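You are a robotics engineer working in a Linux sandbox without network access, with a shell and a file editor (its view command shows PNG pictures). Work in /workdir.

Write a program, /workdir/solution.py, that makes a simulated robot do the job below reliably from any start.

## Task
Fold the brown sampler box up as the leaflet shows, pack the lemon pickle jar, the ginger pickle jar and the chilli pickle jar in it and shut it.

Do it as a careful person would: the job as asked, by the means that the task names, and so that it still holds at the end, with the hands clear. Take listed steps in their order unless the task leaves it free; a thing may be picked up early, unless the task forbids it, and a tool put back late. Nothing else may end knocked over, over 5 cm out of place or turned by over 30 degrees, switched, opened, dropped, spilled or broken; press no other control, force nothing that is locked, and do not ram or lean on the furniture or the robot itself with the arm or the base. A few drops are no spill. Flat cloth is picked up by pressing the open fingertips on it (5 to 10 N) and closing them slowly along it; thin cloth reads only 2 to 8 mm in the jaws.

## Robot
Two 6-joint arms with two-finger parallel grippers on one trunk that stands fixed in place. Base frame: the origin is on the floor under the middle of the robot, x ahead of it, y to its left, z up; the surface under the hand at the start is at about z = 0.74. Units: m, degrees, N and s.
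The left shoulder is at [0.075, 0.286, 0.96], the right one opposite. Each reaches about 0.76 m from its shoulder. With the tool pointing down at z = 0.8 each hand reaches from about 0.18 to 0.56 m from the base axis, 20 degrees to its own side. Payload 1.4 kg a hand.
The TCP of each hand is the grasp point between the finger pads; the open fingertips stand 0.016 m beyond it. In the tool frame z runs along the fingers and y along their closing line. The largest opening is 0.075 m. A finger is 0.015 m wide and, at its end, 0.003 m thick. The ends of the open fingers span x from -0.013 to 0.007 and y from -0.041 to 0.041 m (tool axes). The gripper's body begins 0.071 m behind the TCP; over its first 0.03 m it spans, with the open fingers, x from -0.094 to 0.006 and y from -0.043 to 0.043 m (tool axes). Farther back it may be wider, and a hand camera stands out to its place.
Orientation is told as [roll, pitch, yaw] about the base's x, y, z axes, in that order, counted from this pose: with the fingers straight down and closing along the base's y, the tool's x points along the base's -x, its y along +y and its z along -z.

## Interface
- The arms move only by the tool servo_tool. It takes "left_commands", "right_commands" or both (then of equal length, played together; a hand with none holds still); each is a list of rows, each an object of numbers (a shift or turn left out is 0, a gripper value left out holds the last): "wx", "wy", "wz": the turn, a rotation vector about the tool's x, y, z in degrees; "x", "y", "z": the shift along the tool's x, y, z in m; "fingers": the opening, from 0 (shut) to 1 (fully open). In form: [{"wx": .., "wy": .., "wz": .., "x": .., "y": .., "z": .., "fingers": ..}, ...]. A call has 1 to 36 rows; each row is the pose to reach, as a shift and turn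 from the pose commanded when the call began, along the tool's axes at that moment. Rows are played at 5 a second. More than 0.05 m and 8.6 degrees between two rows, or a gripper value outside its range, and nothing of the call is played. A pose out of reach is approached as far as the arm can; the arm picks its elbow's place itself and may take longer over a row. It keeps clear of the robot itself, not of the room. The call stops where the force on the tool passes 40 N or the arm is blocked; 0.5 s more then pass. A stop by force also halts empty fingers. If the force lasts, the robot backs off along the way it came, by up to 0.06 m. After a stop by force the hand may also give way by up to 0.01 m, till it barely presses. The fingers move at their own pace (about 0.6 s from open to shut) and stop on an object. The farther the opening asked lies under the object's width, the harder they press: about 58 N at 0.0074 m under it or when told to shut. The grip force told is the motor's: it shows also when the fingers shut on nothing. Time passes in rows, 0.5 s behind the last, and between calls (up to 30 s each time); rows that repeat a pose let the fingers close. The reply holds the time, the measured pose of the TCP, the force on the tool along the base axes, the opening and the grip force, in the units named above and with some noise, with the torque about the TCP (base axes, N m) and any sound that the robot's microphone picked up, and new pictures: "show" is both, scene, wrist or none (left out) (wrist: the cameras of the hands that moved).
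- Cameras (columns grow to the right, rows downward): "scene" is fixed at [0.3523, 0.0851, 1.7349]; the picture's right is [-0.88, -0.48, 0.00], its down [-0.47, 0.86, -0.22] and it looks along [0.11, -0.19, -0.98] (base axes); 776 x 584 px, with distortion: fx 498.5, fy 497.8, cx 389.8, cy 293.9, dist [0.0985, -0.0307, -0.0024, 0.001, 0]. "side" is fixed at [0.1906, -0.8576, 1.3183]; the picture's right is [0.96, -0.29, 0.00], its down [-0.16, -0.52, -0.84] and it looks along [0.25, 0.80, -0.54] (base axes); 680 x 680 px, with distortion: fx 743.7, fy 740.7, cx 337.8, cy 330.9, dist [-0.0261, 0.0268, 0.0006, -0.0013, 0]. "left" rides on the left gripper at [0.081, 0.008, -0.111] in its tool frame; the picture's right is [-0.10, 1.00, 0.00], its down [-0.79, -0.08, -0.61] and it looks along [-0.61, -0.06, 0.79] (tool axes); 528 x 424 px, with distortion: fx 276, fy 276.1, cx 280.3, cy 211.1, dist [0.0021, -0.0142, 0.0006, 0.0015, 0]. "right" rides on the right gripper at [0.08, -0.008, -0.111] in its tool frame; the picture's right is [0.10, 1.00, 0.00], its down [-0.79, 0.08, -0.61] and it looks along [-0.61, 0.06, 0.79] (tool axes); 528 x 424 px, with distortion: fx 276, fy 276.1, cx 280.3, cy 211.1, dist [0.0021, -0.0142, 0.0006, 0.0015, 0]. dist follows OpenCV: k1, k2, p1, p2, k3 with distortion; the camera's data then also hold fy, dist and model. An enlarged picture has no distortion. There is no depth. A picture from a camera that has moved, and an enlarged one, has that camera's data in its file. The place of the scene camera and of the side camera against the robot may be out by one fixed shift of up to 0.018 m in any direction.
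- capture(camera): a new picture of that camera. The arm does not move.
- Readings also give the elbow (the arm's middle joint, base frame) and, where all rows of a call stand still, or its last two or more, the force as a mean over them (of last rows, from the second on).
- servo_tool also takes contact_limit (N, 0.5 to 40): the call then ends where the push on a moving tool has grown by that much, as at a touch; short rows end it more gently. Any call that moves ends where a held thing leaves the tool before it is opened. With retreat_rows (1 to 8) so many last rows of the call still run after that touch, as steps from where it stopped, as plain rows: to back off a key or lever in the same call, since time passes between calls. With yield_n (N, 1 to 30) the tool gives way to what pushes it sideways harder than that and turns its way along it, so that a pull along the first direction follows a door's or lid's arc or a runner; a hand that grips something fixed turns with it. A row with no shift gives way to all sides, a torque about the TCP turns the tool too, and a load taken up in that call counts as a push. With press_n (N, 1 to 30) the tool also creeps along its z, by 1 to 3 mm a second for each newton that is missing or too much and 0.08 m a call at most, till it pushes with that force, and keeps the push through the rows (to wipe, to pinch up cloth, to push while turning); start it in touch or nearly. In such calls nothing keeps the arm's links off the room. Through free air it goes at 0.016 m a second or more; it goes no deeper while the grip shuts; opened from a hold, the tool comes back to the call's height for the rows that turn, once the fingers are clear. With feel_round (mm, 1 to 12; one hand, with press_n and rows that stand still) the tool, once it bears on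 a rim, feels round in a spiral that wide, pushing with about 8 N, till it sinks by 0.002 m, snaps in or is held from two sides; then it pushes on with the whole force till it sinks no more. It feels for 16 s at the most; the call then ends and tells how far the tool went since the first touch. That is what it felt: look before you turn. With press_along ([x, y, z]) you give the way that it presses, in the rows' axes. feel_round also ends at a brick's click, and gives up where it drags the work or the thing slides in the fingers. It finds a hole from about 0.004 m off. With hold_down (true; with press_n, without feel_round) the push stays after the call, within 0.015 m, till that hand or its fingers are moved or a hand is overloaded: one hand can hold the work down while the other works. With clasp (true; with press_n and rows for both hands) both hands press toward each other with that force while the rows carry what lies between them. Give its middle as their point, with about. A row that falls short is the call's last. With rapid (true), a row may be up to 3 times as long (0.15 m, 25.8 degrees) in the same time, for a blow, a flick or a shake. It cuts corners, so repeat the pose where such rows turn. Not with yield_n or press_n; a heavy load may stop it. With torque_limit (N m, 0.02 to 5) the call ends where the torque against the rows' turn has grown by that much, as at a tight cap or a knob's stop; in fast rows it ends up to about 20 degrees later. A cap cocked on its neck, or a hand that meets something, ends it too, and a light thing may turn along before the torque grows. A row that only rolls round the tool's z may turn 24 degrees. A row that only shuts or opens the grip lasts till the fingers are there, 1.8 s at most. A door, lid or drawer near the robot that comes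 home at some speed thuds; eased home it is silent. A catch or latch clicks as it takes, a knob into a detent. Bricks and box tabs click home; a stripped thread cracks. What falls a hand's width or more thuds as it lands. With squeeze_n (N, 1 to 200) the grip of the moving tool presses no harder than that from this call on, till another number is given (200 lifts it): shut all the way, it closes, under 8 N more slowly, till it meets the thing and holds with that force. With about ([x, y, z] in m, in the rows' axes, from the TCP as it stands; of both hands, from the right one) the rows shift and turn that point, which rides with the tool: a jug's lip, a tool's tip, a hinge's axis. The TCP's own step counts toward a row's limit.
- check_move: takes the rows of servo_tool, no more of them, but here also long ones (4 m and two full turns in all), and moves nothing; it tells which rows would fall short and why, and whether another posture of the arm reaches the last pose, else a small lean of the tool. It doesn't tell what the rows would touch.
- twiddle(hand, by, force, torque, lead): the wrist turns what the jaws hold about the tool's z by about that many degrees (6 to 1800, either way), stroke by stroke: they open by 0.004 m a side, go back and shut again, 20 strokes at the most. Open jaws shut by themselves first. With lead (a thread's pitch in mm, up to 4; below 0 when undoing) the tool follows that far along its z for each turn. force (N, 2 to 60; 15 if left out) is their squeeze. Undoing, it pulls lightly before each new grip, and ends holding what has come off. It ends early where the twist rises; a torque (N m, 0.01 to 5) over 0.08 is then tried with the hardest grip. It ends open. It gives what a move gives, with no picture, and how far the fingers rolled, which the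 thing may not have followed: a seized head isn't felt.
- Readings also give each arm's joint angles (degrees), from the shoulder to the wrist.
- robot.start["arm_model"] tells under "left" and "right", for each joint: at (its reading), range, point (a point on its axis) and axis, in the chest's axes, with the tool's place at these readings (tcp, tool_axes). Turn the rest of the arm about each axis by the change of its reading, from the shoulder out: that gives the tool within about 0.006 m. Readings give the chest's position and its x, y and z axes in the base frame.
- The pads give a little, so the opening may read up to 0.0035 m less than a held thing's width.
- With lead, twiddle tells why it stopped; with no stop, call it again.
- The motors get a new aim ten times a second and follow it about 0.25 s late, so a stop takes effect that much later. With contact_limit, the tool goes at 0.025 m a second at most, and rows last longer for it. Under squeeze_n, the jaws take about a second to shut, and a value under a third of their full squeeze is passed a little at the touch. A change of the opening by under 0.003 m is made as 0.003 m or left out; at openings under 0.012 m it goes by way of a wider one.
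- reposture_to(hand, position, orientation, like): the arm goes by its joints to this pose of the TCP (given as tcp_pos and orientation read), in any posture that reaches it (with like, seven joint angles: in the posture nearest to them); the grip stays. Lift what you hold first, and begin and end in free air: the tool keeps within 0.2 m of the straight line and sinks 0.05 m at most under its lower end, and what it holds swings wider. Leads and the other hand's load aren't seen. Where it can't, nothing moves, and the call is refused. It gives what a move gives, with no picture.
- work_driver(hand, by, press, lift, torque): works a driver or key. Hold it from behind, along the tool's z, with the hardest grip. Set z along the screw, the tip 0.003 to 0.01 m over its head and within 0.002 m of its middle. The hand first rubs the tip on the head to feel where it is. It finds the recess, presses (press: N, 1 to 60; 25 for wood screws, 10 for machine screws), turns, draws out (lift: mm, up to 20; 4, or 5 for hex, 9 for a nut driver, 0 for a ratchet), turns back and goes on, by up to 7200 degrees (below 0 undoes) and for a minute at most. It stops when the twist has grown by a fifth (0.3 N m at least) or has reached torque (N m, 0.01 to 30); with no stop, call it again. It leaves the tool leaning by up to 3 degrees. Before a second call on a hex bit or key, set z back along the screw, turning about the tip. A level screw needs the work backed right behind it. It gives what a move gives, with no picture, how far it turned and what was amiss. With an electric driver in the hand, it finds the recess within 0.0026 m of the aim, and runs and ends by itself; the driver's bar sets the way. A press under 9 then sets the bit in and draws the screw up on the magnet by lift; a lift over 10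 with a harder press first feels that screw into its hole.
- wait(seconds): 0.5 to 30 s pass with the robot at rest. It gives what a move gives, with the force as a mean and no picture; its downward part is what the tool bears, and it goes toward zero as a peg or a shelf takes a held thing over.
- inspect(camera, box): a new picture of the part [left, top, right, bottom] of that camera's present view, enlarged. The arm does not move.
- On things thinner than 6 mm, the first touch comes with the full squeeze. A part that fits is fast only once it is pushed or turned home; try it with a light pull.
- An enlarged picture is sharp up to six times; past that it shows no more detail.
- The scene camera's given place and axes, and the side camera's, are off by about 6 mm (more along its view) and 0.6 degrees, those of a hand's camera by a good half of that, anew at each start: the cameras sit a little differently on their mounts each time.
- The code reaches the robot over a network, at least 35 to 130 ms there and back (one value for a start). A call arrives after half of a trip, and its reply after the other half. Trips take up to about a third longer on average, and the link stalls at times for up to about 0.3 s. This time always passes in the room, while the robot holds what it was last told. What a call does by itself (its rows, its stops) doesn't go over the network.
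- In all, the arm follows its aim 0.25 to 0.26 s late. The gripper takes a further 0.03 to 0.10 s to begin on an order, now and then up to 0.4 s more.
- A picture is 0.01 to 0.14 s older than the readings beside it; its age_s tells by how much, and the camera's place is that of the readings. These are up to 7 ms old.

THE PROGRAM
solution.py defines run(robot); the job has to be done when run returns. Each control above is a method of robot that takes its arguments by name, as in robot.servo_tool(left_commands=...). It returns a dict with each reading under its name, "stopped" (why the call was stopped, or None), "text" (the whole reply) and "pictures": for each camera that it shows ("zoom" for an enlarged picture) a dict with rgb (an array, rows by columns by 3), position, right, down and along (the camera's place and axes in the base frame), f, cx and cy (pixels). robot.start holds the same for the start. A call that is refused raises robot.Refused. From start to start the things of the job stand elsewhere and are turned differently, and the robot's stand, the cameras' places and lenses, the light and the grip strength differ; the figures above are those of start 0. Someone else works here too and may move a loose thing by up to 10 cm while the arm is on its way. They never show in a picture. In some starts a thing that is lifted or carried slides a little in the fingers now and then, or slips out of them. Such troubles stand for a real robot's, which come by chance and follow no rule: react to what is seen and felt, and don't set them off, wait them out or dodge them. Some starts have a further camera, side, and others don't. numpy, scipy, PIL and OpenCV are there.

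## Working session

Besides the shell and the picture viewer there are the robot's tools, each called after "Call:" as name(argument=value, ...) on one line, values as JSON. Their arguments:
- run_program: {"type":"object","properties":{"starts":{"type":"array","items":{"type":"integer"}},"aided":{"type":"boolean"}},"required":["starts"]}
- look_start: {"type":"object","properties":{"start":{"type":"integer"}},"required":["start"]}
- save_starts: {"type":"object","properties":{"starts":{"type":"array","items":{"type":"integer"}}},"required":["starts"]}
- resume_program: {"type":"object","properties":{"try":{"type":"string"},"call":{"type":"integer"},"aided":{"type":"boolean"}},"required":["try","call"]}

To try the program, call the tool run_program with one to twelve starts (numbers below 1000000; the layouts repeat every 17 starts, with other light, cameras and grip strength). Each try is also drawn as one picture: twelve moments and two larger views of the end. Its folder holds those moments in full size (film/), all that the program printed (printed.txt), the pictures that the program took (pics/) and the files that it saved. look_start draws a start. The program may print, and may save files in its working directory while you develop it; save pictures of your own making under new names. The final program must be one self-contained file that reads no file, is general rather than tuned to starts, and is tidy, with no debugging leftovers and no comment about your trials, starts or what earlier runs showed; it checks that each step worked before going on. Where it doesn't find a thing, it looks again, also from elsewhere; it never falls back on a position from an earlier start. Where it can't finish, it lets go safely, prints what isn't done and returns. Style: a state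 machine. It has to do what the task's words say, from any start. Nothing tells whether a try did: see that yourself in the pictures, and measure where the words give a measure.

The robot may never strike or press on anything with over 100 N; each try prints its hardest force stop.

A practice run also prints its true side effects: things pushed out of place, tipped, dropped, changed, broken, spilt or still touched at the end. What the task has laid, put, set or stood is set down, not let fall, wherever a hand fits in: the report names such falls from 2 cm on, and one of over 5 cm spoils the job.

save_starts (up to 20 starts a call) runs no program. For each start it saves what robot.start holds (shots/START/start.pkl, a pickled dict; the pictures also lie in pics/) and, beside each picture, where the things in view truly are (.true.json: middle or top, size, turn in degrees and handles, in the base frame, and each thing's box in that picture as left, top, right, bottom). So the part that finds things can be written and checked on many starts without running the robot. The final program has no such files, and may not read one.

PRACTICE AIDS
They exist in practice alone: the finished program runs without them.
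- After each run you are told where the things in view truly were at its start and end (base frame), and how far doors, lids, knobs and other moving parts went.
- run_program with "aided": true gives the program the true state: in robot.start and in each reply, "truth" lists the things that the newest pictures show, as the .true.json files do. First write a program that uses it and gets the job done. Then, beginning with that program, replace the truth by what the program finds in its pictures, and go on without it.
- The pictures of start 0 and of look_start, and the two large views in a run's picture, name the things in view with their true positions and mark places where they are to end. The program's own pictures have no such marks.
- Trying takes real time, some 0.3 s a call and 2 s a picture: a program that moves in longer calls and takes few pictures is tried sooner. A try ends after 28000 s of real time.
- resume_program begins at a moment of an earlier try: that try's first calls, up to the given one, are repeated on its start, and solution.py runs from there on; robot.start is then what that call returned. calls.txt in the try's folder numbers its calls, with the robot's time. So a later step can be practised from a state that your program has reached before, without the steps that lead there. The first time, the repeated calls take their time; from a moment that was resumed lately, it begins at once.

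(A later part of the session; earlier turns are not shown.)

```bash
cd /workdir && cat src/m5_job.py
```

```text
# ---------------------------------------------------------------- the job

# Where the box is worked on (x, y, heading), so that both arms reach the part in hand.
EAR_PLACE = (0.402, -0.05, 55)
ROLL_PLACE = (0.335, -0.125, 53)
TIP_PLACE = (0.41, -0.03, 48)
WING_PLACE = (0.415, -0.03, 60)
SHUT_PLACE = (0.396, -0.028, 75)

# The steps of the job in their order: the state that begins each, and what it gets done.
STEPS = (('side_walls', ('far wall', 'near wall')), ('back_ears', ('near back ear', 'far back ear')),
         ('front_ears', ('near front ear', 'far front ear')), ('roll_front', ('front wall',)), ('back_wall', ('back wall',)),
         ('crease_lid', ('lid crease',)), ('wings', ('near wing', 'far wing')), ('flap', ('flap',)), ('pack', tuple(LIDS)),
         ('lower_lid', ('flap in the tray',)), ('press_lid', ('shut lid',)))

# The least angles at which the creases have to stay for the later steps.
LEAST = {'near back ear': 84, 'far back ear': 84, 'near front ear': 62, 'far front ear': 70, 'near wing': 86, 'far wing': 86, 'flap': 52}

POCKETS = ((-30, -42), (26, -12), (-30, 16))


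class Job(Hands):
    """The state machine: each state does one step, checks it and names the next state."""

    def survey(self):
        self.rest_both()
        self.search(np.arange(-180, 180, 5))
        self.see_jars('scene')
        for hand, views in (('right', ((40, 0, 35), (20, 20, -35))), ('left', ((60, 20, 35), (90, 30, -35)))):
            for u, v, lean in views:
                tip = self.tracker.box.point((u, v, 130))
                tip[:2] = np.clip(tip[:2], (0.34, -0.07), (0.42, 0.05))
                R = facing(self.arms[hand].radial(tip), 15) @ rot([1, 0, 0], lean * 0.6) @ rot(UP, lean)
                self.travel(hand, Aim(tip, R, 75))
                self.see_jars(hand)
            self.rest(hand)
        return self.clear_table

    def clear_table(self):
        """Moves those jars aside that stand where the box is going to be worked on."""
        places = (TIP_PLACE, WING_PLACE, SHUT_PLACE) if 'front wall' in self.done else (EAR_PLACE, ROLL_PLACE)
        if 'flap' not in self.done:
            self.find_jars([jar for jar in LIDS if jar not in self.done])
            swept = self.swept(*places)
            if in_the_way := self.jars_near(swept, 0.031):
                for jar in sorted(in_the_way, key=lambda jar: -self.tracker.jar(jar)[:2].sum()):
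                    self.shift_jar(jar, swept)
                self.rest_both()
                return self.clear_table
        return self.next_step()

    def next_step(self):
        return next(getattr(self, state) for state, parts in STEPS if not self.done.issuperset(parts))

    # ---- side walls

    def side_walls(self):
        """Chooses a wall that is still to be raised, and the place on it where the right hand has most room."""
        todo = [s for s in (-1, 1) if SIDES[s] + ' wall' not in self.done]
        if not todo:
            return self.next_step()
        planner, options = self.planner('right', 74), []
        for top, u, s in itertools.product((145, 135), (0, -25, 25, -50, 50), todo):
            crease = self.side(s, u)
            aims = [crease.finger(np.array([-14, 0, z]), 87, 74) for z in (60, 0)] + [self.clawing(crease, np.zeros(3), top + 3, 45, 27)]
            room = min(25, planner.rate(aims, ignore=('table', 'card')))
            options.append((room - (145 - top) + self.tracker.angle(SIDES[s] + ' wall'), s, u, top))
        room, *self.hook = max(options, key=lambda option: option[0])
        if room < 0 and len(todo) == 2:
            return self.pull_blank
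        require(room > -30, 'the side wall is out of reach')
        return self.claw_wall

    def pull_blank(self):
        """Draws the flat blank closer, with both fingertips on the table behind its far edge or its front edge."""
        def behind(pitch, gap, z, newtons=0):
            tip = self.tracker.box.point(np.add(edge, np.multiply(outward, gap)) + UP * z)
            return Aim(tip, facing(bearing(self.tracker.box.axes @ outward), pitch), 75, -UP * newtons)

        offset = self.tracker.box.local(lying(*EAR_PLACE).origin)
        edge, outward = min((((-72, -131, 0), (0, -1, 0)), ((192.6, 0, 0), (1, 0, 0))), key=lambda option: offset @ option[1])
        stroke = np.clip(-offset @ outward, 30, 130)
        ways = [(hand, pitch) for pitch in (10, 20, 30, 40) for hand in ('right', 'left') if self.planner(hand, 75).rate(
            [behind(pitch, 24, 60), behind(pitch, 24, 0), behind(pitch, -stroke, 0)], ignore=('table', 'card', 'leaflet', 'arm')) > 3]
        require(ways, 'the blank is out of reach')
        hand, pitch = ways[0]
        self.approach(hand, lambda: behind(pitch, 18, 60), 'scene')
        self.go(hand, [behind(pitch, 18, z) for z in (25, 12, 6, 2)] + [behind(pitch, 18, 1, 4)] * 2)
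        level = self.tracker.box.local(self.arms[hand].pose.tip)[2]
        self.go(hand, [behind(pitch, gap, level, 3) for gap in steps(18, 6 - stroke, 6)] + [behind(pitch, 10 - stroke, z) for z in (level, 15, 70)])
        self.tracker.put(*self.tracker.box.point(np.multiply(outward, -stroke))[:2], self.tracker.heading, 12)
        self.locate('scene', hand)
        self.rest(hand)
        return self.clear_table

    @staticmethod
    def clawing(crease, tip, lean, gap, newtons):
        """The jaws shut on a wall's width, the inner finger pressed into the crease; less so, once the wall has risen."""
        k = ramp(lean, 105, 140)
        return crease.finger(tip, lean, gap, gap - 8, force=-way(90 + 14 * k) * newtons * (1 - 0.2 * k))

    def over_wall(self, x, z, gap, newtons=0, pitch=0):
        """The jaws upright across the chosen side wall, told by the inner fingertip."""
        return self.side(*self.hook[:2]).finger(np.array([x, 0, z]), 86.5, gap, pitch=pitch, force=-UP * newtons)._replace(at=None)

    def claw_wall(self):
        """One finger stands in the crease, the other hooks the wall's edge, and the hand leans inward.
        The wall keeps half of that bend, so that it takes a few strokes."""
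        def inner_tip():
            return crease.local(arm.pose.tip) - way(86.5 - 90) * arm.width / 2

        (s, u, top), arm = self.hook, self.arms['right']
        wall = SIDES[s] + ' wall'
        self.approach('right', lambda: self.over_wall(-14, 45, 73.5), *(['scene'] if self.tracker.angle(wall) < 15 else []))
        crease, angle = self.side(s, u), self.tracker.angle(wall)
        if angle > 36:
            return self.pinch_wall
        self.go('right', [self.over_wall(-14, z, 73.5) for z in (25, 12, 6, 3)] + [self.over_wall(-14, 2, 73.5, n) for n in (5, 10, 10)])
        level = inner_tip()[2]
        newtons, span = 27 - 5 * ramp(angle, 5, 25) - self.failures['claw_wall'], 49.5 * cs(angle)[0]
        self.go('right', [self.over_wall(-10, level, 61.5, 12)] + [self.over_wall(-3, level, 49.5, n) for n in (12, 12, newtons, newtons)])
        self.tracker.loosen(2, **{wall: 15})
        self.go('right', [Aim(opening=gap) for gap in steps(49.5, span - 10, 3.5) + [span - 10] for _ in range(3)], squeeze_n=24)
        width, tip = arm.width, inner_tip()
        self.go('right', [self.clawing(crease, tip, lean, width, newtons) for lean in [88.5] + steps(88.5, top, 6) + [top] * 2])
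        self.go('right', [crease.finger(tip, top, 57.5, force=-UP * 10)] * 2 + [crease.finger(tip + UP * 5, top, 59.5)]
                + [crease.finger(tip + (-9, 0, 8), lean, 68) for lean in steps(top, 86.5)] + [self.over_wall(-14, 45, 73.5)], squeeze_n=200)
        self.measure(wall, (angle / 2 + 28, angle, 72), 'right')
        return self.claw_wall

    def pinch_wall(self):
        """The jaws rise with the edge of the steep wall while they close, which turns it upright between them."""
        wall = SIDES[self.hook[0]] + ' wall'
        self.go('right', [self.over_wall(*at, pitch=16) for at in ((-14, 20, 73.5), (-14, 7, 73.5), (-8, 6, 55))])
        self.go('right', [self.over_wall(*at, pitch=16) for at in ((-5, 6, 45), (-4, 12, 34), (-3, 16, 24), (-3, 18, 15), (-3, 18, 8))], pace=0.15)
        self.pinch('right', self.side(*self.hook[:2]).astride(88, 0, 16, 16), 1, 4.5, f'the {wall}')
        self.tracker.expect(wall, 86, 3)
        self.tracker.loosen(4)
        self.locate('right')
        self.carry('right', EAR_PLACE)
        return self.bend_wall

    def bend_wall(self):
        """Bends the pinched wall far enough inward that it stays up."""
        def astride(angle, opening, radius=16):
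            return crease.astride(angle, opening, radius, 16)

        s = self.hook[0]
        wall, crease = SIDES[s] + ' wall', self.side(s, self.tracker.box.local(self.arms['right'].pose.tip)[0])
        self.go('right', [astride(angle, 0) for angle in steps(88, 145)])
        self.rig.wait(15)
        require(self.arms['right'].width > 1, f'the {wall} slipped out of the jaws')
        self.go('right', [astride(angle, 0) for angle in steps(145, 82)] + [astride(82, 30, radius) for radius in (17, 25, 85)])
        self.tracker.loosen(4)
        require(self.measure(wall, (76, 45), 'right', 'scene') > 60, f'the {wall} does not stay up')
        self.done.add(wall)
        return self.side_walls

    # ---- ears

    def back_ears(self):
        self.place_tray(EAR_PLACE)
        self.hold_down('left', 165, 20, 25)
        for s in SIDES:
            self.fold_ear('right', f'{SIDES[s]} back ear', lambda: self.back_ear_aims(s))
        self.lift_off('left')
        return self.front_ears

    def place_tray(self, place):
        """Brings the tray back to its place, should it have slid away."""
        if np.abs((self.way_to(place)[0] - place) / (0.01, 0.012, 4)).max() > 1:
            self.take_far_wall()
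            self.carry('right', place)
            self.let_go('right')

    def front_ears(self):
        self.rest('left')
        self.take_far_wall()
        self.press_far_wall(84, 12)
        self.fold_ear('left', 'near front ear', self.near_front_ear_aims)
        self.fold_ear('left', 'far front ear', self.far_front_ear_aims)
        self.press_far_wall(84, 0)
        return self.roll_front

    def fold_ear(self, hand, ear, aims):
        if ear not in self.done:
            self.approach(hand, lambda: aims()[0])
            self.go(hand, aims())
            self.tracker.loosen(2, **{ear.split()[0] + ' wall': 6})
            require(self.measure(ear, (LEAST[ear] + 8, 50, 10), hand, 'scene') > LEAST[ear], f'the {ear} does not stay in')
            self.done.add(ear)

    def at_ear(self, s, end, along, inside, height=26, gap=0, lean=86, pitch=0, yaw=0, push=(0, 0)):
        """The inner fingertip, told from the hinge of an ear at the back (end -1) or the front (end 1)."""
        wall, crease, beyond = self.tracker.angle(SIDES[s] + ' wall'), self.side(s, end * 83.2), ALONG * -end
        inward, (c, n) = way(wall + 90), cs(pitch)
        tip = way(wall) * height + inward * inside + beyond * along
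        aim = crease.aim(tip, -way(lean) * c - ALONG * n, rot(np.cross(beyond, inward), yaw) @ ALONG, gap, beyond * push[0] + inward * push[1], tip)
        return aim._replace(tip=aim.tip + aim.R[:, 1] * np.sign(aim.R[:, 1] @ crease.axes[:, 0]) * gap / 2000)

    def back_ear_aims(self, s):
        """One finger sweeps the ear round and squeezes it against the side wall, which the other finger backs.
        The hand leans away from the ear at first, so that it pushes low down and does not tip the wall over."""
        def sweep(angle, height=26):
            c, n = cs(angle)
            return self.at_ear(s, -1, 45 * c + 12 * ramp(angle, 50, 100), np.interp(angle, (70, 150), (45, 40)) * n - 5 * c, height,
                               np.interp(angle, (20, 75, 100, 150), (0, 58, 57, 36)), np.interp(angle, (-20, 15, 30, 80), (82, 67, 67, 86)),
                               np.interp(angle, (20, 80), (10 - 10 * s, 28)), np.interp(angle, (10, 45, 60, 100), (22, 48, 48, 0)), np.array([-n, c]) * 2.5 * ramp(angle, 0, 60))

        def astride(along, inside, gap, pitch=28, height=24):
            return self.at_ear(s, -1, along, inside, height, gap, pitch=pitch)

        return [sweep(-20, 75), sweep(-20, 45)] + [sweep(angle) for angle in [-20] + steps(-20, 150, 10)] \
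            + [astride(-30, 20, 32), astride(-41, 12, 24)] + [astride(-41, 4.5, 6)._replace(opening=0)] * 5 \
            + [astride(-41, 14, 26)] * 2 + [astride(-41, 14, 26, 25, 55), astride(-35, 14, 26, 15, 80)]

    def near_front_ear_aims(self):
        def sweep(angle, height=26):
            c, n = cs(angle)
            inside = 43 * n - 5 * c
            return self.at_ear(1, 1, 44 * c + 8 * ramp(angle, 0, 70), inside, height, max(0, inside + 12), np.interp(angle, (30, 110), (60, 86)),
                               10 - 6 * ramp(angle, 0, 70), 0, np.array([-n, c]) * 2.5 * ramp(angle, 0, 60))

        return [sweep(-20, 75), sweep(-20, 45)] + [sweep(angle) for angle in [-20] + steps(-20, 140, 10) + [140] * 4] \
            + [self.at_ear(1, 1, -27, 30, height, 42, pitch=pitch) for height, pitch in ((26, 4), (50, 8), (75, 14))]

    def far_front_ear_aims(self):
        """The shut fingers draw the ear in and press it against its wall, which the other hand holds."""
        def sweep(angle, height=28):
            c, n = cs(angle)
            crease = self.front(-84 + 46 * n - 14 * max(c, 0) + 9 * ramp(angle, 100, 150))
            return crease.jaws((46 * c - 3.3, 0, height), 75, 0, np.interp(angle, (0, 90, 140), (32, 26, 33)), np.array([-n, c, 0]) * 3 * ramp(angle, 0, 60))

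        return [sweep(-15, 80), sweep(-15, 50)] + [sweep(angle) for angle in [-15] + steps(-15, 165, 10) + [165] * 4 + steps(165, 115)] + [sweep(115, 85)]

    # ---- front wall

    def get_under_front(self):
        """Sets the near wall upright; then the right hand lifts the tray so that the left fingers get under the front wall."""
        def beside(angle, up=0):
            return self.side(1, 45).jaws(way(angle) * 38 + way(angle - 90) * 5 + UP * up, min(angle, 86) / 2 + 40, 0)

        def low(u, z):
            return self.front(25).jaws((u - 86.5, 0, z - HALF), 47, 0, 18)

        self.approach('left', lambda: beside(40, 45))
        self.go('left', [beside(40)] + [beside(angle) for angle in steps(40, 96) + [96] * 3 + steps(96, 55, 3)] + [beside(40), beside(40, 45)])
        self.tracker.expect('near wall', 73, 4)
        self.approach('left', lambda: low(205, 70))
        grip = self.arms['right'].pose
        self.go('right', [raised(grip, 26)._replace(R=rot(self.tracker.box.axes[:, 1], -6) @ grip.R)], pace=0.25)
        self.go('left', [low(212, 40), low(210, 11), low(168, 9)])
        self.go('right', [raised(grip, 12)], pace=0.3)

    def roll_front(self):
        """One left finger raises the front wall and rolls the inner wall over the ears; the other backs the front wall.
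        The inner wall is rocked on the way, which lets an ear that it has caught creep back into its place."""
        def behind(front, roll, closing=0):
< truncated lines 259-308 >
...ar front ear', 90), ('far front ear', 90)):
            self.tracker.lock(name, angle)
        self.rest('right')
        self.let_go('left')
        return self.back_wall

    # ---- back wall, wings and flap

    def prepare_tipping(self):
        """Sets up the function that tips the tray, which the left hand holds, about a line across it: it gives the
        tray's frame and the hand's aim. The tray slides on the table meanwhile, so that the hand stays within reach."""
        box, aim_for = self.tracker.box, self.grip_on_box('left')

        def tipped(angle, hinge):
            c, s = cs(angle)
            axes, edge = box.axes @ rot(ALONG, -angle), box.point((hinge + (83 - hinge) * (1 - c) + 30 * s, 0, 0))
            tray = Frame(edge - axes[:, 0] * hinge / 1000, axes)
            return tray, aim_for(tray)._replace(at=edge - box.axes[:, 0] * 0.049)
        self.tipped = tipped

    def level_tray(self):
        """Lays the tray flat again, if the left hand holds it tipped."""
        if self.tipped:
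            tipped, self.tipped = self.tipped, None
            tray, flat = tipped(0, 0)
            angle = -rotvec(self.arms['left'].pose.R @ flat.R.T) @ tray.axes[:, 1] / RAD
            if abs(angle) > 4:
                self.go('left', [tipped(a, 88 if angle < 0 else -86.5)[1] for a in steps(angle, 0, 5)])

    def back_wall(self):
        """Tips the tray up onto its back wall, which lies on the table."""
        self.take_front_wall()
        self.carry('left', TIP_PLACE)
        self.prepare_tipping()
        course = [(a, 6 * ramp(a, 0, 25)) for a in steps(0, 89, 5) + [89] * 6] + [(a, 2 * ramp(a, 40, 89)) for a in steps(89, 0, 6)]
        self.go('left', [self.tipped(angle, -86.5)[1]._replace(force=-UP * newtons) for angle, newtons in course])
        self.level_tray()
        require(self.arms['left'].width > 7, 'the box slipped out of the jaws')
        self.tracker.loosen(4)
        require(self.measure('back', (35, 18, 0), 'scene', 'left') > 6, 'the back wall does not stay bent')
        self.done.add('back wall')
        return self.crease_lid

    def on_flap(self, lid, v, lean, opening, out=0):
        """The jaws astride the flap of a lid in this frame, leaning at an angle to the table."""
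        slope = math.degrees(math.atan2(-lid.axes[2, 0], lid.axes[2, 2]))
        return withdrawn(lid.crease((-298.4, v, 0), (-1, 0, 0), ALONG).astride(lean - slope, opening, 18, 25), out)

    def crease_lid(self):
        """The left hand offers the flap to the right one, which bends the lid over while it keeps the back wall down."""
        def offered(opening, out=0):
            return self.on_flap(self.tracker.panel('lid'), -20, self.slope() + self.tracker.angle('flap') + 25, opening, out)

        self.take_front_wall()
        self.carry('left', WING_PLACE)
        self.prepare_tipping()
        tipped, flat = self.tipped, self.tracker.box
        self.go('left', [tipped(angle, 88)[1] for angle in steps(0, -25, 5)])
        try:
            self.tracker.box = tipped(-25, 88)[0]
            self.tracker.loosen(3, back=8, lid=4)
            self.approach('right', lambda: offered(70, 55), 'scene')
            self.go('right', [offered(70), offered(40), offered(12)])
            self.pinch('right', offered(0), 1, 4.5, 'the flap')
        finally:
            self.tracker.box = flat
        start = -25, self.tracker.angle('back'), self.tracker.angle('lid')
        course = [*np.linspace(start, (0, 15, 70), 7), *np.linspace((0, 15, 70), (15, 0, 114), 7), *[(15, 0, 114)] * 6,
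                  *np.linspace((15, 0, 114), (0, 32, 56), 7)]
        ways = {'left': [], 'right': []}
        for angle, back, lid in course:
            tray, aim = tipped(angle, 88 if angle < 0 else -135.4)
            ways['left'].append(aim)
            ways['right'].append(self.on_flap(self.tracker.panel('lid', tray, back=back, lid=lid), -20, back + lid - angle, 0))
        self.rig.move(ways)
        last = ways['right'][-1]._replace(opening=30)
        self.go('right', [last] * 2 + [withdrawn(last, 45)])
        self.level_tray()
        self.tracker.expect('back', 28, 12)
        self.tracker.loosen(3, flap=4)
        require(self.measure('lid', (58, 35, 5), 'scene', 'right', 'left') > 30, 'the lid does not stay bent')
        self.done.add('lid crease')
        return self.wings

    def lid(self, slope=None):
        """The frame of the lid as it stands, or as it would stand if it were pushed to this slope."""
        back, lid = self.tracker.angle('back'), self.tracker.angle('lid')
        change = 0 if slope is None else slope - back - lid
        return self.tracker.panel('lid', back=back + 0.25 * change, lid=lid + 0.75 * change)

    def wings(self):
        self.take_front_wall()
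        self.carry('left', WING_PLACE)
        for s in SIDES:
            wing = SIDES[s] + ' wing'
            if self.tracker.angle(wing) < 50:
                self.bend_wing(s)
            for _ in range(3):
                if wing not in self.done:
                    self.squeeze_wing(s)
            require(wing in self.done, f'the {wing} does not stay in')
        return self.flap

    def bend_wing(self, s):
        wing = SIDES[s] + ' wing'

        def on_wing(angle, opening, slope=70, out=0):
            tip = self.lid(slope).crease((-257, s * 77, 0), (0, s, 0), (-1, 0, 0)).point(way(angle) * 20)
            crease = self.lid(70).crease((-257, s * 77, 0), (0, s, 0), (-1, 0, 0))
            return withdrawn(crease.aim(np.zeros(3), -ALONG, -way(angle), opening)._replace(tip=tip), out)

        self.tracker.loosen(1, back=2, lid=4)
        self.approach('right', lambda: on_wing(self.tracker.angle(wing), 60, self.slope(), 70), 'scene')
        angle, slope = self.tracker.angle(wing), self.slope()
        self.go('right', [on_wing(angle, 60, slope)] + [on_wing(angle, 60 - 45 * k, slope + (70 - slope) * k) for k in (0.3, 0.6, 1)])
        self.pinch('right', on_wing(angle, 0), 1, 4.5, f'the {wing}')
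        self.go('right', [on_wing(a, 0) for a in steps(angle, 138) + [138] * 2 + steps(138, 75)] + [on_wing(75, 16)] * 2 + [on_wing(75, 25, out=70)])
        self.tracker.expect(wing, 72, 8)
        self.tracker.loosen(2, back=5, lid=7)
        self.locate('scene', 'right')
        require(self.tracker.angle(wing) > 50, f'the {wing} does not stay bent')

    def squeeze_wing(self, s):
        """One finger stays behind the lid while the other sweeps the wing over and squeezes it flat against the lid."""
        wing = SIDES[s] + ' wing'

        def astride(v, inner, outer, newtons=0, out=0):
            aim = self.lid(min(self.slope(), 78)).aim((0, 0, 0), (1, 0, 0), (0, -s, 0), inner - outer, (0, -s * newtons, 0))
            return aim._replace(tip=self.lid().point((-253 - out, s * v, (inner + outer) / 2)))

        self.approach('right', lambda: astride(112, 33, -20, out=80))
        self.go('right', [astride(112, 33, -20)])
        self.go('right', [astride(*step) for step in ((90, 33, -20, 1), (78, 33, -16, 3), (66, 30, -12, 3.5), (56, 26, -8, 3.5),
                                                     (50, 19, -5, 3), (45, 13, -3, 2), (40, 11, -3, 2))], pace=0.25)
        self.go('right', [astride(40, 4.5, -1.5)._replace(opening=0)] * 8)
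        flat = 2 < self.arms['right'].width < 9
        self.go('right', [astride(56, 15, -10), astride(80, 30, -15), astride(104, 30, -15), astride(104, 30, -15, out=90)])
        self.tracker.expect(wing, 91 if flat else 80, 4)
        self.tracker.loosen(2, back=3, lid=5)
        self.locate('scene', 'right')
        if flat and self.tracker.angle(wing) > LEAST[wing]:
            self.done.add(wing)

    def flap(self):
        def on_flap(slope, lean, opening, out=0):
            return self.on_flap(self.lid(slope), 25, lean, opening, out)

        def standing(opening, out=0):
            return on_flap(self.slope(), self.slope() + self.tracker.angle('flap') - 8, opening, out)

        self.take_front_wall()
        self.rest('right')
        self.carry('left', SHUT_PLACE)
        if 'flap' not in self.done:
            self.approach('right', lambda: standing(70, 55))
            self.go('right', [standing(70), standing(40), standing(12)])
            lean = 68 + self.tracker.angle('flap')
            self.pinch('right', on_flap(68, lean, 0), 1, 4.5, 'the flap')
            self.go('right', [on_flap(*at, 0) for at in np.vstack([np.linspace((68, lean), (22, 160), 12), np.linspace((22, 160), (54, 123), 6)])]
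                    + [on_flap(54, 123, 20)] * 2 + [on_flap(54, 123, 30, 60)])
            self.tracker.loosen(2, back=5, lid=9)
            self.rest('right')
            require(self.measure('flap', (68, 30, 0), 'scene', 'left') > LEAST['flap'], 'the flap does not stay bent')
            self.done.add('flap')
        self.let_go('left')
        return self.pack

    # ---- jars and lid

    def packed(self, jar):
        return np.abs(self.tracker.box.local(self.tracker.jar(jar))[:2]).max() < 68

    def pack(self):
        self.rest_both()
        self.find_jars([jar for jar in LIDS if jar not in self.done])
        for _ in range(8):
            outside = [jar for jar in LIDS if not self.packed(jar)]
            if not outside:
                return self.lower_lid
            taken = [self.tracker.box.local(self.tracker.jar(jar))[:2] for jar in LIDS if jar not in outside]
            pocket = max(POCKETS, key=lambda pocket: min([50] + [np.linalg.norm(other - pocket) for other in taken]))
            target = self.tracker.box.point((*pocket, 3)), self.tracker.heading - 90
            moves = [(move.grip, jar, move) for jar in outside if (move := self.plan_move(jar, [target]))]
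            if moves:
                self.pack_jar(*min(moves)[1:])
            else:
                self.shift_jar(max(outside, key=lambda jar: self.grasps(jar)[:1]), self.swept(SHUT_PLACE))
                self.find_jars(outside)
        raise Trouble('the jars do not stay in the box')

    def pack_jar(self, jar, move):
        if self.pick(jar, move):
            self.set_down(jar, move)
            self.tracker.loosen(1)
            require(jar in self.see_jars(move.hand) | self.see_jars('scene') and self.packed(jar), f'the {jar} jar is not in the box')
            self.done.add(jar)

    def at_back(self, u, z, lean=16, newtons=0, pitch=8):
        """The right hand behind the box, wide open, told by its lower fingertip."""
        crease = self.tracker.box.crease((-86.5, 0, HALF), (-1, 0, 0), ALONG)
        return crease.finger(np.array([-86.5 - u, 0, z - HALF]), lean, -75, pitch=pitch, force=unit([-1, 0, -0.3]) * newtons)

    def at_front(self, u, z, lean=50, gap=0, force=None):
        """The left hand before the box, told by its upper fingertip."""
        return self.front().finger(np.array([u - 86.5, 0, z - HALF]), lean, gap, pitch=22, force=force)

    def lower_lid(self):
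        """One right finger raises the back wall and the other brings the lid down, until the wings are in the tray.
        The left fingers keep the box from sliding away."""
        self.approach('left', lambda: self.at_front(125, 80))
        self.go('left', [self.at_front(115, 44), self.at_front(87, 44)], pace=0.5)
        self.tracker.loosen(1)
        low = ramp(self.slope(), 72, 46)
        self.approach('right', lambda: self.at_back(-210 - 80 * low, 25 + 15 * low, 26 + 9 * low, 0, 8 + 7 * low))
        self.go('right', [self.at_back(-210, 25, 26), self.at_back(-180, 11, 19)]
                + [self.at_back(u, z) for u, z in ((-160, 11), (-140, 11), (-122, 11), (-119, 19), (-116, 27))])
        push = ((-112, 31, 2), (-108, 33, 3), (-104, 34, 4), (-100, 34, 5), (-96, 34, 6), (-92, 34, 7), (-88, 34, 7), (-88, 34, 7))
        self.rig.move({'left': [self.at_front(87, 44, force=np.array([-n, 0, 0])) for _, _, n in push],
                       'right': [self.at_back(u, z, 16, n) for u, z, n in push]})
        self.go('right', [self.at_back(-88, 34, lean, 6) for lean in steps(16, 56, 5)])
        self.go('left', [self.at_front(u, 44) for u in (92, 100, 125)] + [self.at_front(135, 60)])
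        self.tracker.loosen(6, flap=4)
        self.locate('left', 'scene', guesses=[dict(back=86, lid=70), dict(back=70, lid=65)])
        require(self.slope() > 148 and min(self.tracker.angle(SIDES[s] + ' wing') for s in SIDES) > 75, 'the wings did not go in')
        return self.tuck_flap

    def tuck_flap(self):
        """The left hand straddles the lid's front edge: one finger holds the flap in while the other presses the lid down."""
        def astride(gape, flap, clear=0, lower=None):
            edge = (-86.5, 0, HALF) + way(180 - back) * 48.9 + way(gape) * 163
            upper = edge - way(gape) * 22 + way(gape + 90) * (HALF + clear)
            u, _, z = upper - (lower or edge + way(gape - flap) * 21 + way(gape - flap + 90) * (HALF + clear))
            return self.at_front(upper[0], upper[2], math.degrees(math.atan2(-u, z)), math.hypot(u, z))

        back, gape, flap = self.tracker.angle('back'), 180 - self.slope(), self.tracker.angle('flap')
        self.go('left', [self.at_front(135, 90), withdrawn(astride(gape, flap, 12), 45), astride(gape, flap, 12), astride(gape, flap, 3)]
                + [astride(*angles) for angles in np.linspace((gape, flap), (20, 118), 8)] + [astride(angle, 118) for angle in (20, 18, 16, 14, 12, 12)])
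        self.go('left', [astride(gape, 90, 0, (u, 0, z)) for gape, u, z in ((11.5, 76, 67), (11, 86, 70), (10, 100, 69), (8, 110, 62), (5, 112, 54), (2, 112, 46), (0, 112, 41))])
        self.rig.move({'left': [astride(10, 90, 0, (112, 0, 68)), self.at_front(115, 120, 60, 60)],
                       'right': [withdrawn(self.arms['right'].pose, millimetres) for millimetres in (20, 80)]})
        self.tracker.loosen(6)
        self.look_at_lid()
        require(self.slope() > 168, 'the flap did not go in')
        self.done.add('flap in the tray')
        return self.press_lid

    def look_at_lid(self):
        self.locate('left', 'scene', spread=3, guesses=[dict(back=back, lid=lid, flap=flap) for back, lid, flap in (
            (87, 93, 88), (87, 85, 90), (86, 74, 72), (65, 62, 70), (45, 55, 70))])

    def press_lid(self):
        """Presses the lid and the front wall's top home."""
        def on_top(u, z, newtons=0):
            return self.on_top(u, 0, z, newtons, (0.3, -0.15))

        self.rest('left')
        self.approach('right', lambda: on_top(62, 110))
        for u, newtons in ((60, 10), (85, 20)):
            self.go('right', [on_top(u, z) for z in (80, 70, 62, 57)] + [on_top(u, 54, newtons * k) for k in (0.3, 0.6) + (1,) * 6] + [on_top(u, 80)])
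        self.rest('right')
        return self.inspect

    def inspect(self):
        self.travel('left', self.at_front(115, 120, 60, 60))
        self.tracker.loosen(3)
        self.look_at_lid()
        require(self.slope() > 175, 'the lid does not stay shut')
        self.done.add('shut lid')
        self.rest('left')
        return None
```

```bash
cd /workdir && sed -n 255,312p src/m5_job.py; cat src/m6_run.py src/dev.py
```

```text
    def roll_front(self):
        """One left finger raises the front wall and rolls the inner wall over the ears; the other backs the front wall.
        The inner wall is rocked on the way, which lets an ear that it has caught creep back into its place."""
        def behind(front, roll, closing=0):
            """The inner finger behind the inner wall, with the front wall at one angle and the roll at another."""
            radius = 23 + 10 * max(ramp(front, 55, 90), ramp(roll, 22, 60))
            tip = way(front) * 49.1 + way(front + roll / 2) * 6.9 + way(front + roll) * radius + way(front + roll - 90) * 3
            lean, gap = np.interp(closing, (90, 135, 175), (60, 85, 90)), np.interp(closing, (90, 135, 175), (60, 37, 13))
            return self.front(25).finger(tip, lean - 13 * ramp(roll, 22, 10), gap * ramp(roll, 22, 72), pitch=16)

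        self.take_far_wall()
        self.carry('right', ROLL_PLACE)
        front, roll = self.tracker.angle('front'), min(90, self.tracker.angle('top') + self.tracker.angle('inner'))
        if front < 20:
            self.get_under_front()
            front, roll = 5, 10
        else:
            entry = behind(front - 8, roll - 12)
            self.travel('left', withdrawn(entry, 60))
            self.go('left', [entry])
        self.press_far_wall(76, 15)
        self.go('left', [behind(a, max(roll, 10 + a * 0.13)) for a in steps(front, 90, 7)])
        self.press_far_wall(88, 15)
        self.go('left', [behind(90, a) for a in steps(max(roll, 22), 90) + [100, 112, 112, 100, 88, 88] * 4])
        self.go('left', [behind(90, a, a) for a in steps(84, 175, 6)])
        self.pinch('left', Aim(), 7.5, 12, 'the rolled front wall')
        self.pinching.add('left')
        for name, angle in (('front', 90), ('top', 64), ('inner', 116), ('near wall', 89), ('far wall', 89), ('near front ear', 90), ('far front ear', 90)):
            self.tracker.expect(name, angle, 2)
        self.locate('left')
        self.go('left', [self.on_roll(25, 20, 13, 16)] * 2 + [self.on_roll(42, 20, 13, 35)] + [self.on_roll(42, 20, 8.3, 35)] * 4)
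        self.press_far_wall(88, 0)
        self.let_go('right')
        return self.lock_front

    def on_top(self, u, v, z, newtons=0, lean=(0, 0.1)):
        return self.tracker.box.aim((u, v, z), (*lean, -1), (-1, 0, 0), 0, -UP * newtons)

    def lock_front(self):
        """The left hand keeps the roll together while the right fingertips press its tabs into the slots."""
        def on_top(z, newtons=0):
            return self.on_top(81.5, -48, z, newtons)

        self.approach('right', lambda: on_top(85))
        self.rig.heard = ''
        self.go('right', [on_top(z) for z in (66, 60, 56)] + [on_top(53, n) for n in (4, 8, 12)])
        for newtons in (18, 23, 27, 29, 31, 31, 33, 33):
            if 'click' not in self.rig.heard:
                self.go('right', [on_top(52, newtons - 2), on_top(52, newtons)])
                self.rig.wait(2)
        self.go('right', [on_top(55), on_top(100)])
        require('click' in self.rig.heard, 'the tabs did not click into their slots')
        self.done.add('front wall')
        for name, angle in (('front', 89.5), ('top', 77), ('inner', 102), ('near wall', 89), ('far wall', 89), ('near front ear', 90), ('far front ear', 90)):
            self.tracker.lock(name, angle)
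        self.rest('right')
        self.let_go('left')
        return self.back_wall
    # ---- the machine

    def free_hand(self, hand):
        """Lets go of whatever the hand holds, without dropping it, and draws the hand back."""
        arm = self.arms[hand]
        if arm.grip > 8 and 38 < arm.width < 45 and arm.pose.tip[2] > TABLE + 0.02:
            with contextlib.suppress(Trouble):
                self.go(hand, [raised(arm.pose, 11 - (arm.pose.tip[2] - TABLE) * 1000)], contact_limit=12)
        pose = arm.pose._replace(opening=min(arm.width + 14, 75) if arm.width > 1 else 0)
        if not self.resting(hand):
            for aims in ([pose] * 3, [withdrawn(pose, 30)], [raised(withdrawn(pose, 30), 50)]):
                with contextlib.suppress(Trouble):
                    self.go(hand, aims, squeeze_n=200)
        self.pinching.discard(hand)

    def free_hands(self):
        self.free_hand('right')
        with contextlib.suppress(Trouble):
            self.level_tray()
        self.free_hand('left')
        for hand in ('right', 'left', 'right'):
            with contextlib.suppress(Trouble):
                self.rest(hand)

    def recover(self):
        """With the hands clear, looks at how things stand, and strikes off what has come undone."""
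        self.free_hands()
        if not self.found:
            return self.survey
        tracker = self.tracker
        tracker.loosen(10, **{name: 10 for name in NAMES[1:] if tracker.angle(name) > 10})
        if self.done.issuperset(LIDS):
            self.travel('left', self.at_front(115, 120, 60, 60))
            self.look_at_lid()
            self.done.discard('flap in the tray')
            if self.slope() > 168:
                self.done.add('flap in the tray')
                return self.press_lid
        else:
            self.look_round()
        self.done -= {name for name, least in LEAST.items() if tracker.angle(name) < least - 8 and ('ear' not in name or tracker.angle('front') < 20)}
        return self.clear_table

    def look_round(self):
        """Finds the box again, with the fixed camera and with a hand above it."""
        rolled = 'front wall' not in self.done and 'far front ear' in self.done
        guesses = [dict(front=a, top=b / 2, inner=b / 2) for a, b in ((2, 2), (25, 15), (48, 50), (50, 95), (88, 95), (88, 170))] if rolled else [{}]
        self.locate('scene', guesses=guesses)
        tip = self.tracker.box.point((40, 0, 160))
        tip[:2] = np.clip(tip[:2], (0.34, -0.07), (0.42, 0.05))
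        self.travel('left', Aim(tip, facing(self.arms['left'].radial(tip), 15), 75))
        self.locate('left', 'scene', guesses=guesses)
        self.rest('left')

    def work(self, state):
        """Runs the states. After a step that went wrong it recovers and goes on with the first step that is not done."""
        visits = collections.Counter()
        while state and max(self.failures.values(), default=0) < 5:
            visits[state.__name__] += 1
            try:
                require(visits[state.__name__] < 25, 'no headway')
                state = state()
            except Trouble as trouble:
                print(f'{state.__name__}: {trouble}')
                self.failures[state.__name__] += 1
                state = self.recover
        if state:
            self.free_hands()
            print('Not done:', ', '.join(part + ' jar' * (part in LIDS) for _, parts in STEPS for part in parts if part not in self.done))
        else:
            print('The box is folded, packed and shut.')


def run(robot):
    job = Job(robot)
    job.work(job.survey)


# ================================================================ development harness
import builtins, pickle, glob, os, time as _time, traceback, inspect as _ins
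np.set_printoptions(precision=0, suppress=True, linewidth=200)
_log, _trace = open('log.txt', 'w'), open('trace.txt', 'w')
def print(*a): builtins.print(*a, file=_log, flush=True)
TRUE = {'front wall': 'front', 'wall top': 'top', 'inner wall': 'inner', 'back wall': 'back', 'lid': 'lid', 'lid flap': 'flap'}
for _a, _b in (('left', 'far'), ('right', 'near')):
    TRUE.update({_a + ' side': _b + ' wall', _a + ' front ear': _b + ' front ear', _a + ' back ear': _b + ' back ear', _a + ' lid wing': _b + ' wing'})
def short(n): return ''.join(w[0] for w in n.split()[:-1]).upper() + n.split()[-1][:3 if ' ' not in n else 2]
class Proxy:
    def __init__(s, robot): s.robot, s.start, s.n, s.last, s.truth, s.Refused = robot, robot.start, 0, robot.start, {}, robot.Refused
    def __getattr__(s, name):
        def call(**k):
            r = getattr(s.robot, name)(**k); s.n += 1
            if 'time' in r: s.last = r
            if name in ('capture', 'inspect') and 'truth' in r: s.truth = {t['name']: t for t in r['truth']}
            odd = [l for l in r['text'].split('\n') if not l.startswith(('left_', 'right_', 'chest', 'time', 'head pan', 'left joints', 'right joints', 'stops so far'))]
            if name != 'servo_tool': odd = [l for l in odd if 'heard' in l or 'stopped' in l]
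            if odd: print('   !', where(), ' | '.join(odd).replace('out of reach, approached as far as the arm can', 'OOR').replace('; the commanded pose is now the measured one', '').replace(' (the readings are from after the stop)', '')[:200])
            return r
        return call
def where():
    f = _ins.currentframe(); out = []
    while f:
        if hasattr(Job, f.f_code.co_name) and f.f_code.co_name not in ('go', 'look', 'locate', 'work', 'see_jars', 'explain', 'measure', 'look_at_lid'): out.append('%s:%d' % (f.f_code.co_name, f.f_lineno))
        f = f.f_back
    return out[0].split(':')[0] + '<' + out[1] if len(out) > 1 and hasattr(Hands, out[0].split(':')[0]) else out[0] if out else ''
class D: troubles = 0; job = None; k = 0; state = ''; quiet = False
def overlay(view, fit, text):
    tr, p = D.job.tracker, view.picture; im = p.rgb[:, :, ::-1].copy(); eye = tr.eye(view)
    panel, flat = tr.outline.visible(tr.x[6:20], tr.box.local(eye.origin))[:2]; Rs, ts = unfold(tr.x[6:20])
    X = eye.local(tr.box.point(np.einsum('nij,nj->ni', Rs[panel], flat) + ts[panel])) / 1000
    for uv in np.clip(p.pixels(X[X[:, 2] > .03]), -99, 9999): cv2.circle(im, (int(uv[0] * 4), int(uv[1] * 4)), 4, (0, 255, 0) if fit else (0, 0, 255), -1, cv2.LINE_AA, 2)
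    im = cv2.resize(im, (528, int(im.shape[0] * 528 / im.shape[1])), interpolation=cv2.INTER_AREA)[:424]
    cv2.putText(im, text, (3, 36), 0, .6, (0, 255, 255), 1, cv2.LINE_AA); cv2.imwrite('a%03d.png' % D.k, im); D.k += 1
def compare():
    tr, T = D.job.tracker, D.job.rig.robot.truth; out = ''
    for n, m in TRUE.items():
        t = T.get('brown sampler box ' + n)
        if t and (abs(t['now'] - D.seen.get(m, (0, 0))[0]) > 2 or abs(tr.angle(m) - t['now'] - D.seen.get(m, (0, 0))[1]) > 2.5):
            out += ' %s=%.0f%+.0f' % (short(m), t['now'], tr.angle(m) - t['now']); D.seen[m] = t['now'], tr.angle(m) - t['now']
    b = T.get('brown sampler box')
    if b:
        e = np.r_[(tr.x[:2] - b['centre'][:2]) * 1000, tr.heading - b['yaw'] + 90]; at = np.r_[np.array(b['centre'][:2]) * 1000, b['yaw'] - 90, b['tilt']]
        if np.abs(at - D.seen.get('at', 0)).max() > 2.5: out += ' box(%.0f %.0f %.0f t%.0f)' % tuple(at); D.seen['at'] = at
        if np.abs(e - D.seen.get('e', 0)).max() > 2: out += ' err(%.0f %.0f %.1f)' % tuple(e); D.seen['e'] = e
    return out
D.seen = {}; Tracker.SOURCE['side'] = slice(20, 26)
_observe, _move = Tracker.observe, Rig.move
def observe(tr, view):
    fit = _observe(tr, view); text = where()
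    if text.startswith('search') or D.quiet: return fit
    s = 'NONE' if fit is None else 's%.2f z%.0f' % (np.average(fit['support'], weights=fit['weight']), fit['surprise']); c = compare()
    if c or fit is None or fit['surprise'] > 20 or D.state in WATCH: print('  a%d %s %s %s%s' % (D.k, view.camera[0].upper(), text, s, c))
    overlay(view, fit, text); return fit
def move(rig, ways, *a, **k):
    try: _move(rig, ways, *a, **k)
    finally:
        B = rig.tracker.box
        for h in ways:
            arm = rig.arms[h]
            builtins.print('%d %s %s tip%s F%s |%.0f| w%.1f g%.0f' % (rig.robot.n, where(), h[0], B.local(arm.pose.tip), arm.force @ B.axes, np.linalg.norm(arm.force), arm.width, arm.grip), file=_trace, flush=True)
        if D.state in WATCH and not where().startswith('travel'):
            B = rig.tracker.box
            for h in ways:
                arm = rig.arms[h]; extra = ''
                if WATCH[D.state]:
                    cam = WATCH[D.state] if WATCH[D.state] != 'hand' else h; extra = 'a%d' % D.k
                    x, P, post = rig.tracker.x.copy(), rig.tracker.P.copy(), dict(rig.tracker.posture)
                    overlay(rig.view(cam, None if cam == 'side' else B.point((-40, 0, 30)), .2), None, where()); extra += compare()
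                    rig.tracker.x, rig.tracker.P, rig.tracker.posture = x, P, post
                print('    %s %s tip%s F%s w%.1f g%.0f %s' % (where(), h[0], B.local(arm.pose.tip), arm.force @ B.axes, arm.width, arm.grip, extra))
_locate, _explain = Hands.locate, Hands.explain
def explain(job, views, slide, *a):
    r = _explain(job, views, slide, *a); D.tried.append('%d:%.1f/%.2f' % (slide, *r[:2])); return r
def locate(job, *cameras, guesses=({},), **k):
    tr = job.tracker; views = {c: job.view(c) for c in cameras}; crease = list(guesses[0])
    job.view, D.quiet, D.tried, ok = (lambda c: views.get(c) or Hands.view(job, c)), True, [], None
    try: _locate(job, *cameras, guesses=guesses, **k); ok = True
    finally:
        D.quiet = False; job.__dict__.pop('view', 0); c = compare(); text = where()
        if c or len(D.tried) > 1 or crease or D.state in WATCH:
            print('  a%d %s %s %s%s%s' % (D.k, ''.join(c[0].upper() for c in cameras), text, ' '.join(D.tried), ''.join(' [%s %.0f]' % (short(n), tr.angle(n)) for n in crease), c))
        for v in views.values(): overlay(v, ok, text)
D.tried = []
Tracker.observe, Rig.move, Hands.locate, Hands.explain = observe, move, locate, explain
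def run(robot):
    proxy = Proxy(robot)
    if robot.start['time'] > .5:
        num = os.getcwd().split('start')[-1]; best = None
        for f in sorted(glob.glob('/workdir/runs/*_start%s/snap*.pkl' % num)):
            n, state, last, blob = pickle.load(open(f, 'rb'))
            d = abs(last['time'] - robot.start['time']) * .002 + sum(np.linalg.norm(np.array(last[h + '_tcp_pos']) - robot.start[h + '_tcp_pos']) for h in HANDS)
            if state != 'exp' and (best is None or d <= best[0]): best = d, f, n, state, blob
        print('resumed', round(best[0], 4), best[1]); proxy.n, state = best[2:4]
        job = Job.__new__(Job); job.rig = Rig.__new__(Rig); job.tracker = Tracker(); blob = pickle.loads(best[4])
        job.tipped = None; job.failures = collections.Counter(); job.__dict__.update(blob['job']); job.tracker.__dict__.update(blob['tracker']); job.rig.__dict__.update(blob['rig'])
        job.rig.robot, job.rig.tracker = proxy, job.tracker; job.arms = job.rig.arms = {}
        for h, d in blob['arms'].items():
            arm = job.arms[h] = Arm.__new__(Arm); arm.__dict__.update(d); arm.tracker = job.tracker
            arm.chain = Chain.__new__(Chain); arm.chain.__dict__.update(d['chain'])
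        state = FROM or {'shut': 'lower_lid'}.get(state, state)
    else: job, state = Job(proxy), 'survey'
    D.job = job
    def wrapped(name):
        method = getattr(job, name)
        def state():
            D.state = name
            blob = dict(job={k: v for k, v in job.__dict__.items() if k not in ('rig', 'tracker', 'arms') and not callable(v)},
                        tracker={k: v for k, v in job.tracker.__dict__.items() if k != 'outline'},
                        rig={k: v for k, v in job.rig.__dict__.items() if k not in ('robot', 'tracker', 'arms')},
                        arms={h: {k: (v.__dict__ if k == 'chain' else v) for k, v in a.__dict__.items() if k != 'tracker'} for h, a in job.arms.items()})
            pickle.dump((proxy.n, name, {k: v for k, v in proxy.last.items() if k != 'pictures'}, pickle.dumps(blob)), open('snap%03d.pkl' % proxy.n, 'wb'))
            print('== %s call %d t%.0f cpu%.0f' % (name, proxy.n, proxy.last['time'], _time.process_time()))
            if name == STOP: raise SystemExit
            try: return method()
            except Trouble as t:
                tb = [f for f in traceback.extract_tb(t.__traceback__) if hasattr(Job, f.name)]
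                print('TROUBLE', t, [(f.name, f.lineno) for f in tb])
                post = dict(job.tracker.posture), job.tracker.state
                for cam in ('scene', 'left', 'right'): overlay(job.rig.view(cam, job.tracker.box.point((0, 0, 30)), .3), None, 'TROUBLE')
                job.tracker.posture, job.tracker.state = post; print('  a%d-%d %s' % (D.k - 3, D.k - 1, compare())); D.troubles += 1
                if D.troubles > RECOVER * 3: raise SystemExit
                raise
        state.__name__ = name
        return state
    for name in STATES: setattr(job, name, wrapped(name))
    try: job.work(getattr(job, state))
    except SystemExit: pass
    except Exception: print(traceback.format_exc()[-900:])
    print('END call %d t%.0f cpu%.0f' % (proxy.n, proxy.last['time'], _time.process_time()))
STATES = 'survey clear_table pull_blank side_walls claw_wall pinch_wall bend_wall back_ears front_ears roll_front lock_front back_wall crease_lid wings flap pack lower_lid tuck_flap press_lid inspect recover'.split()
WATCH, STOP, FROM, RECOVER = {}, None, None, True
```

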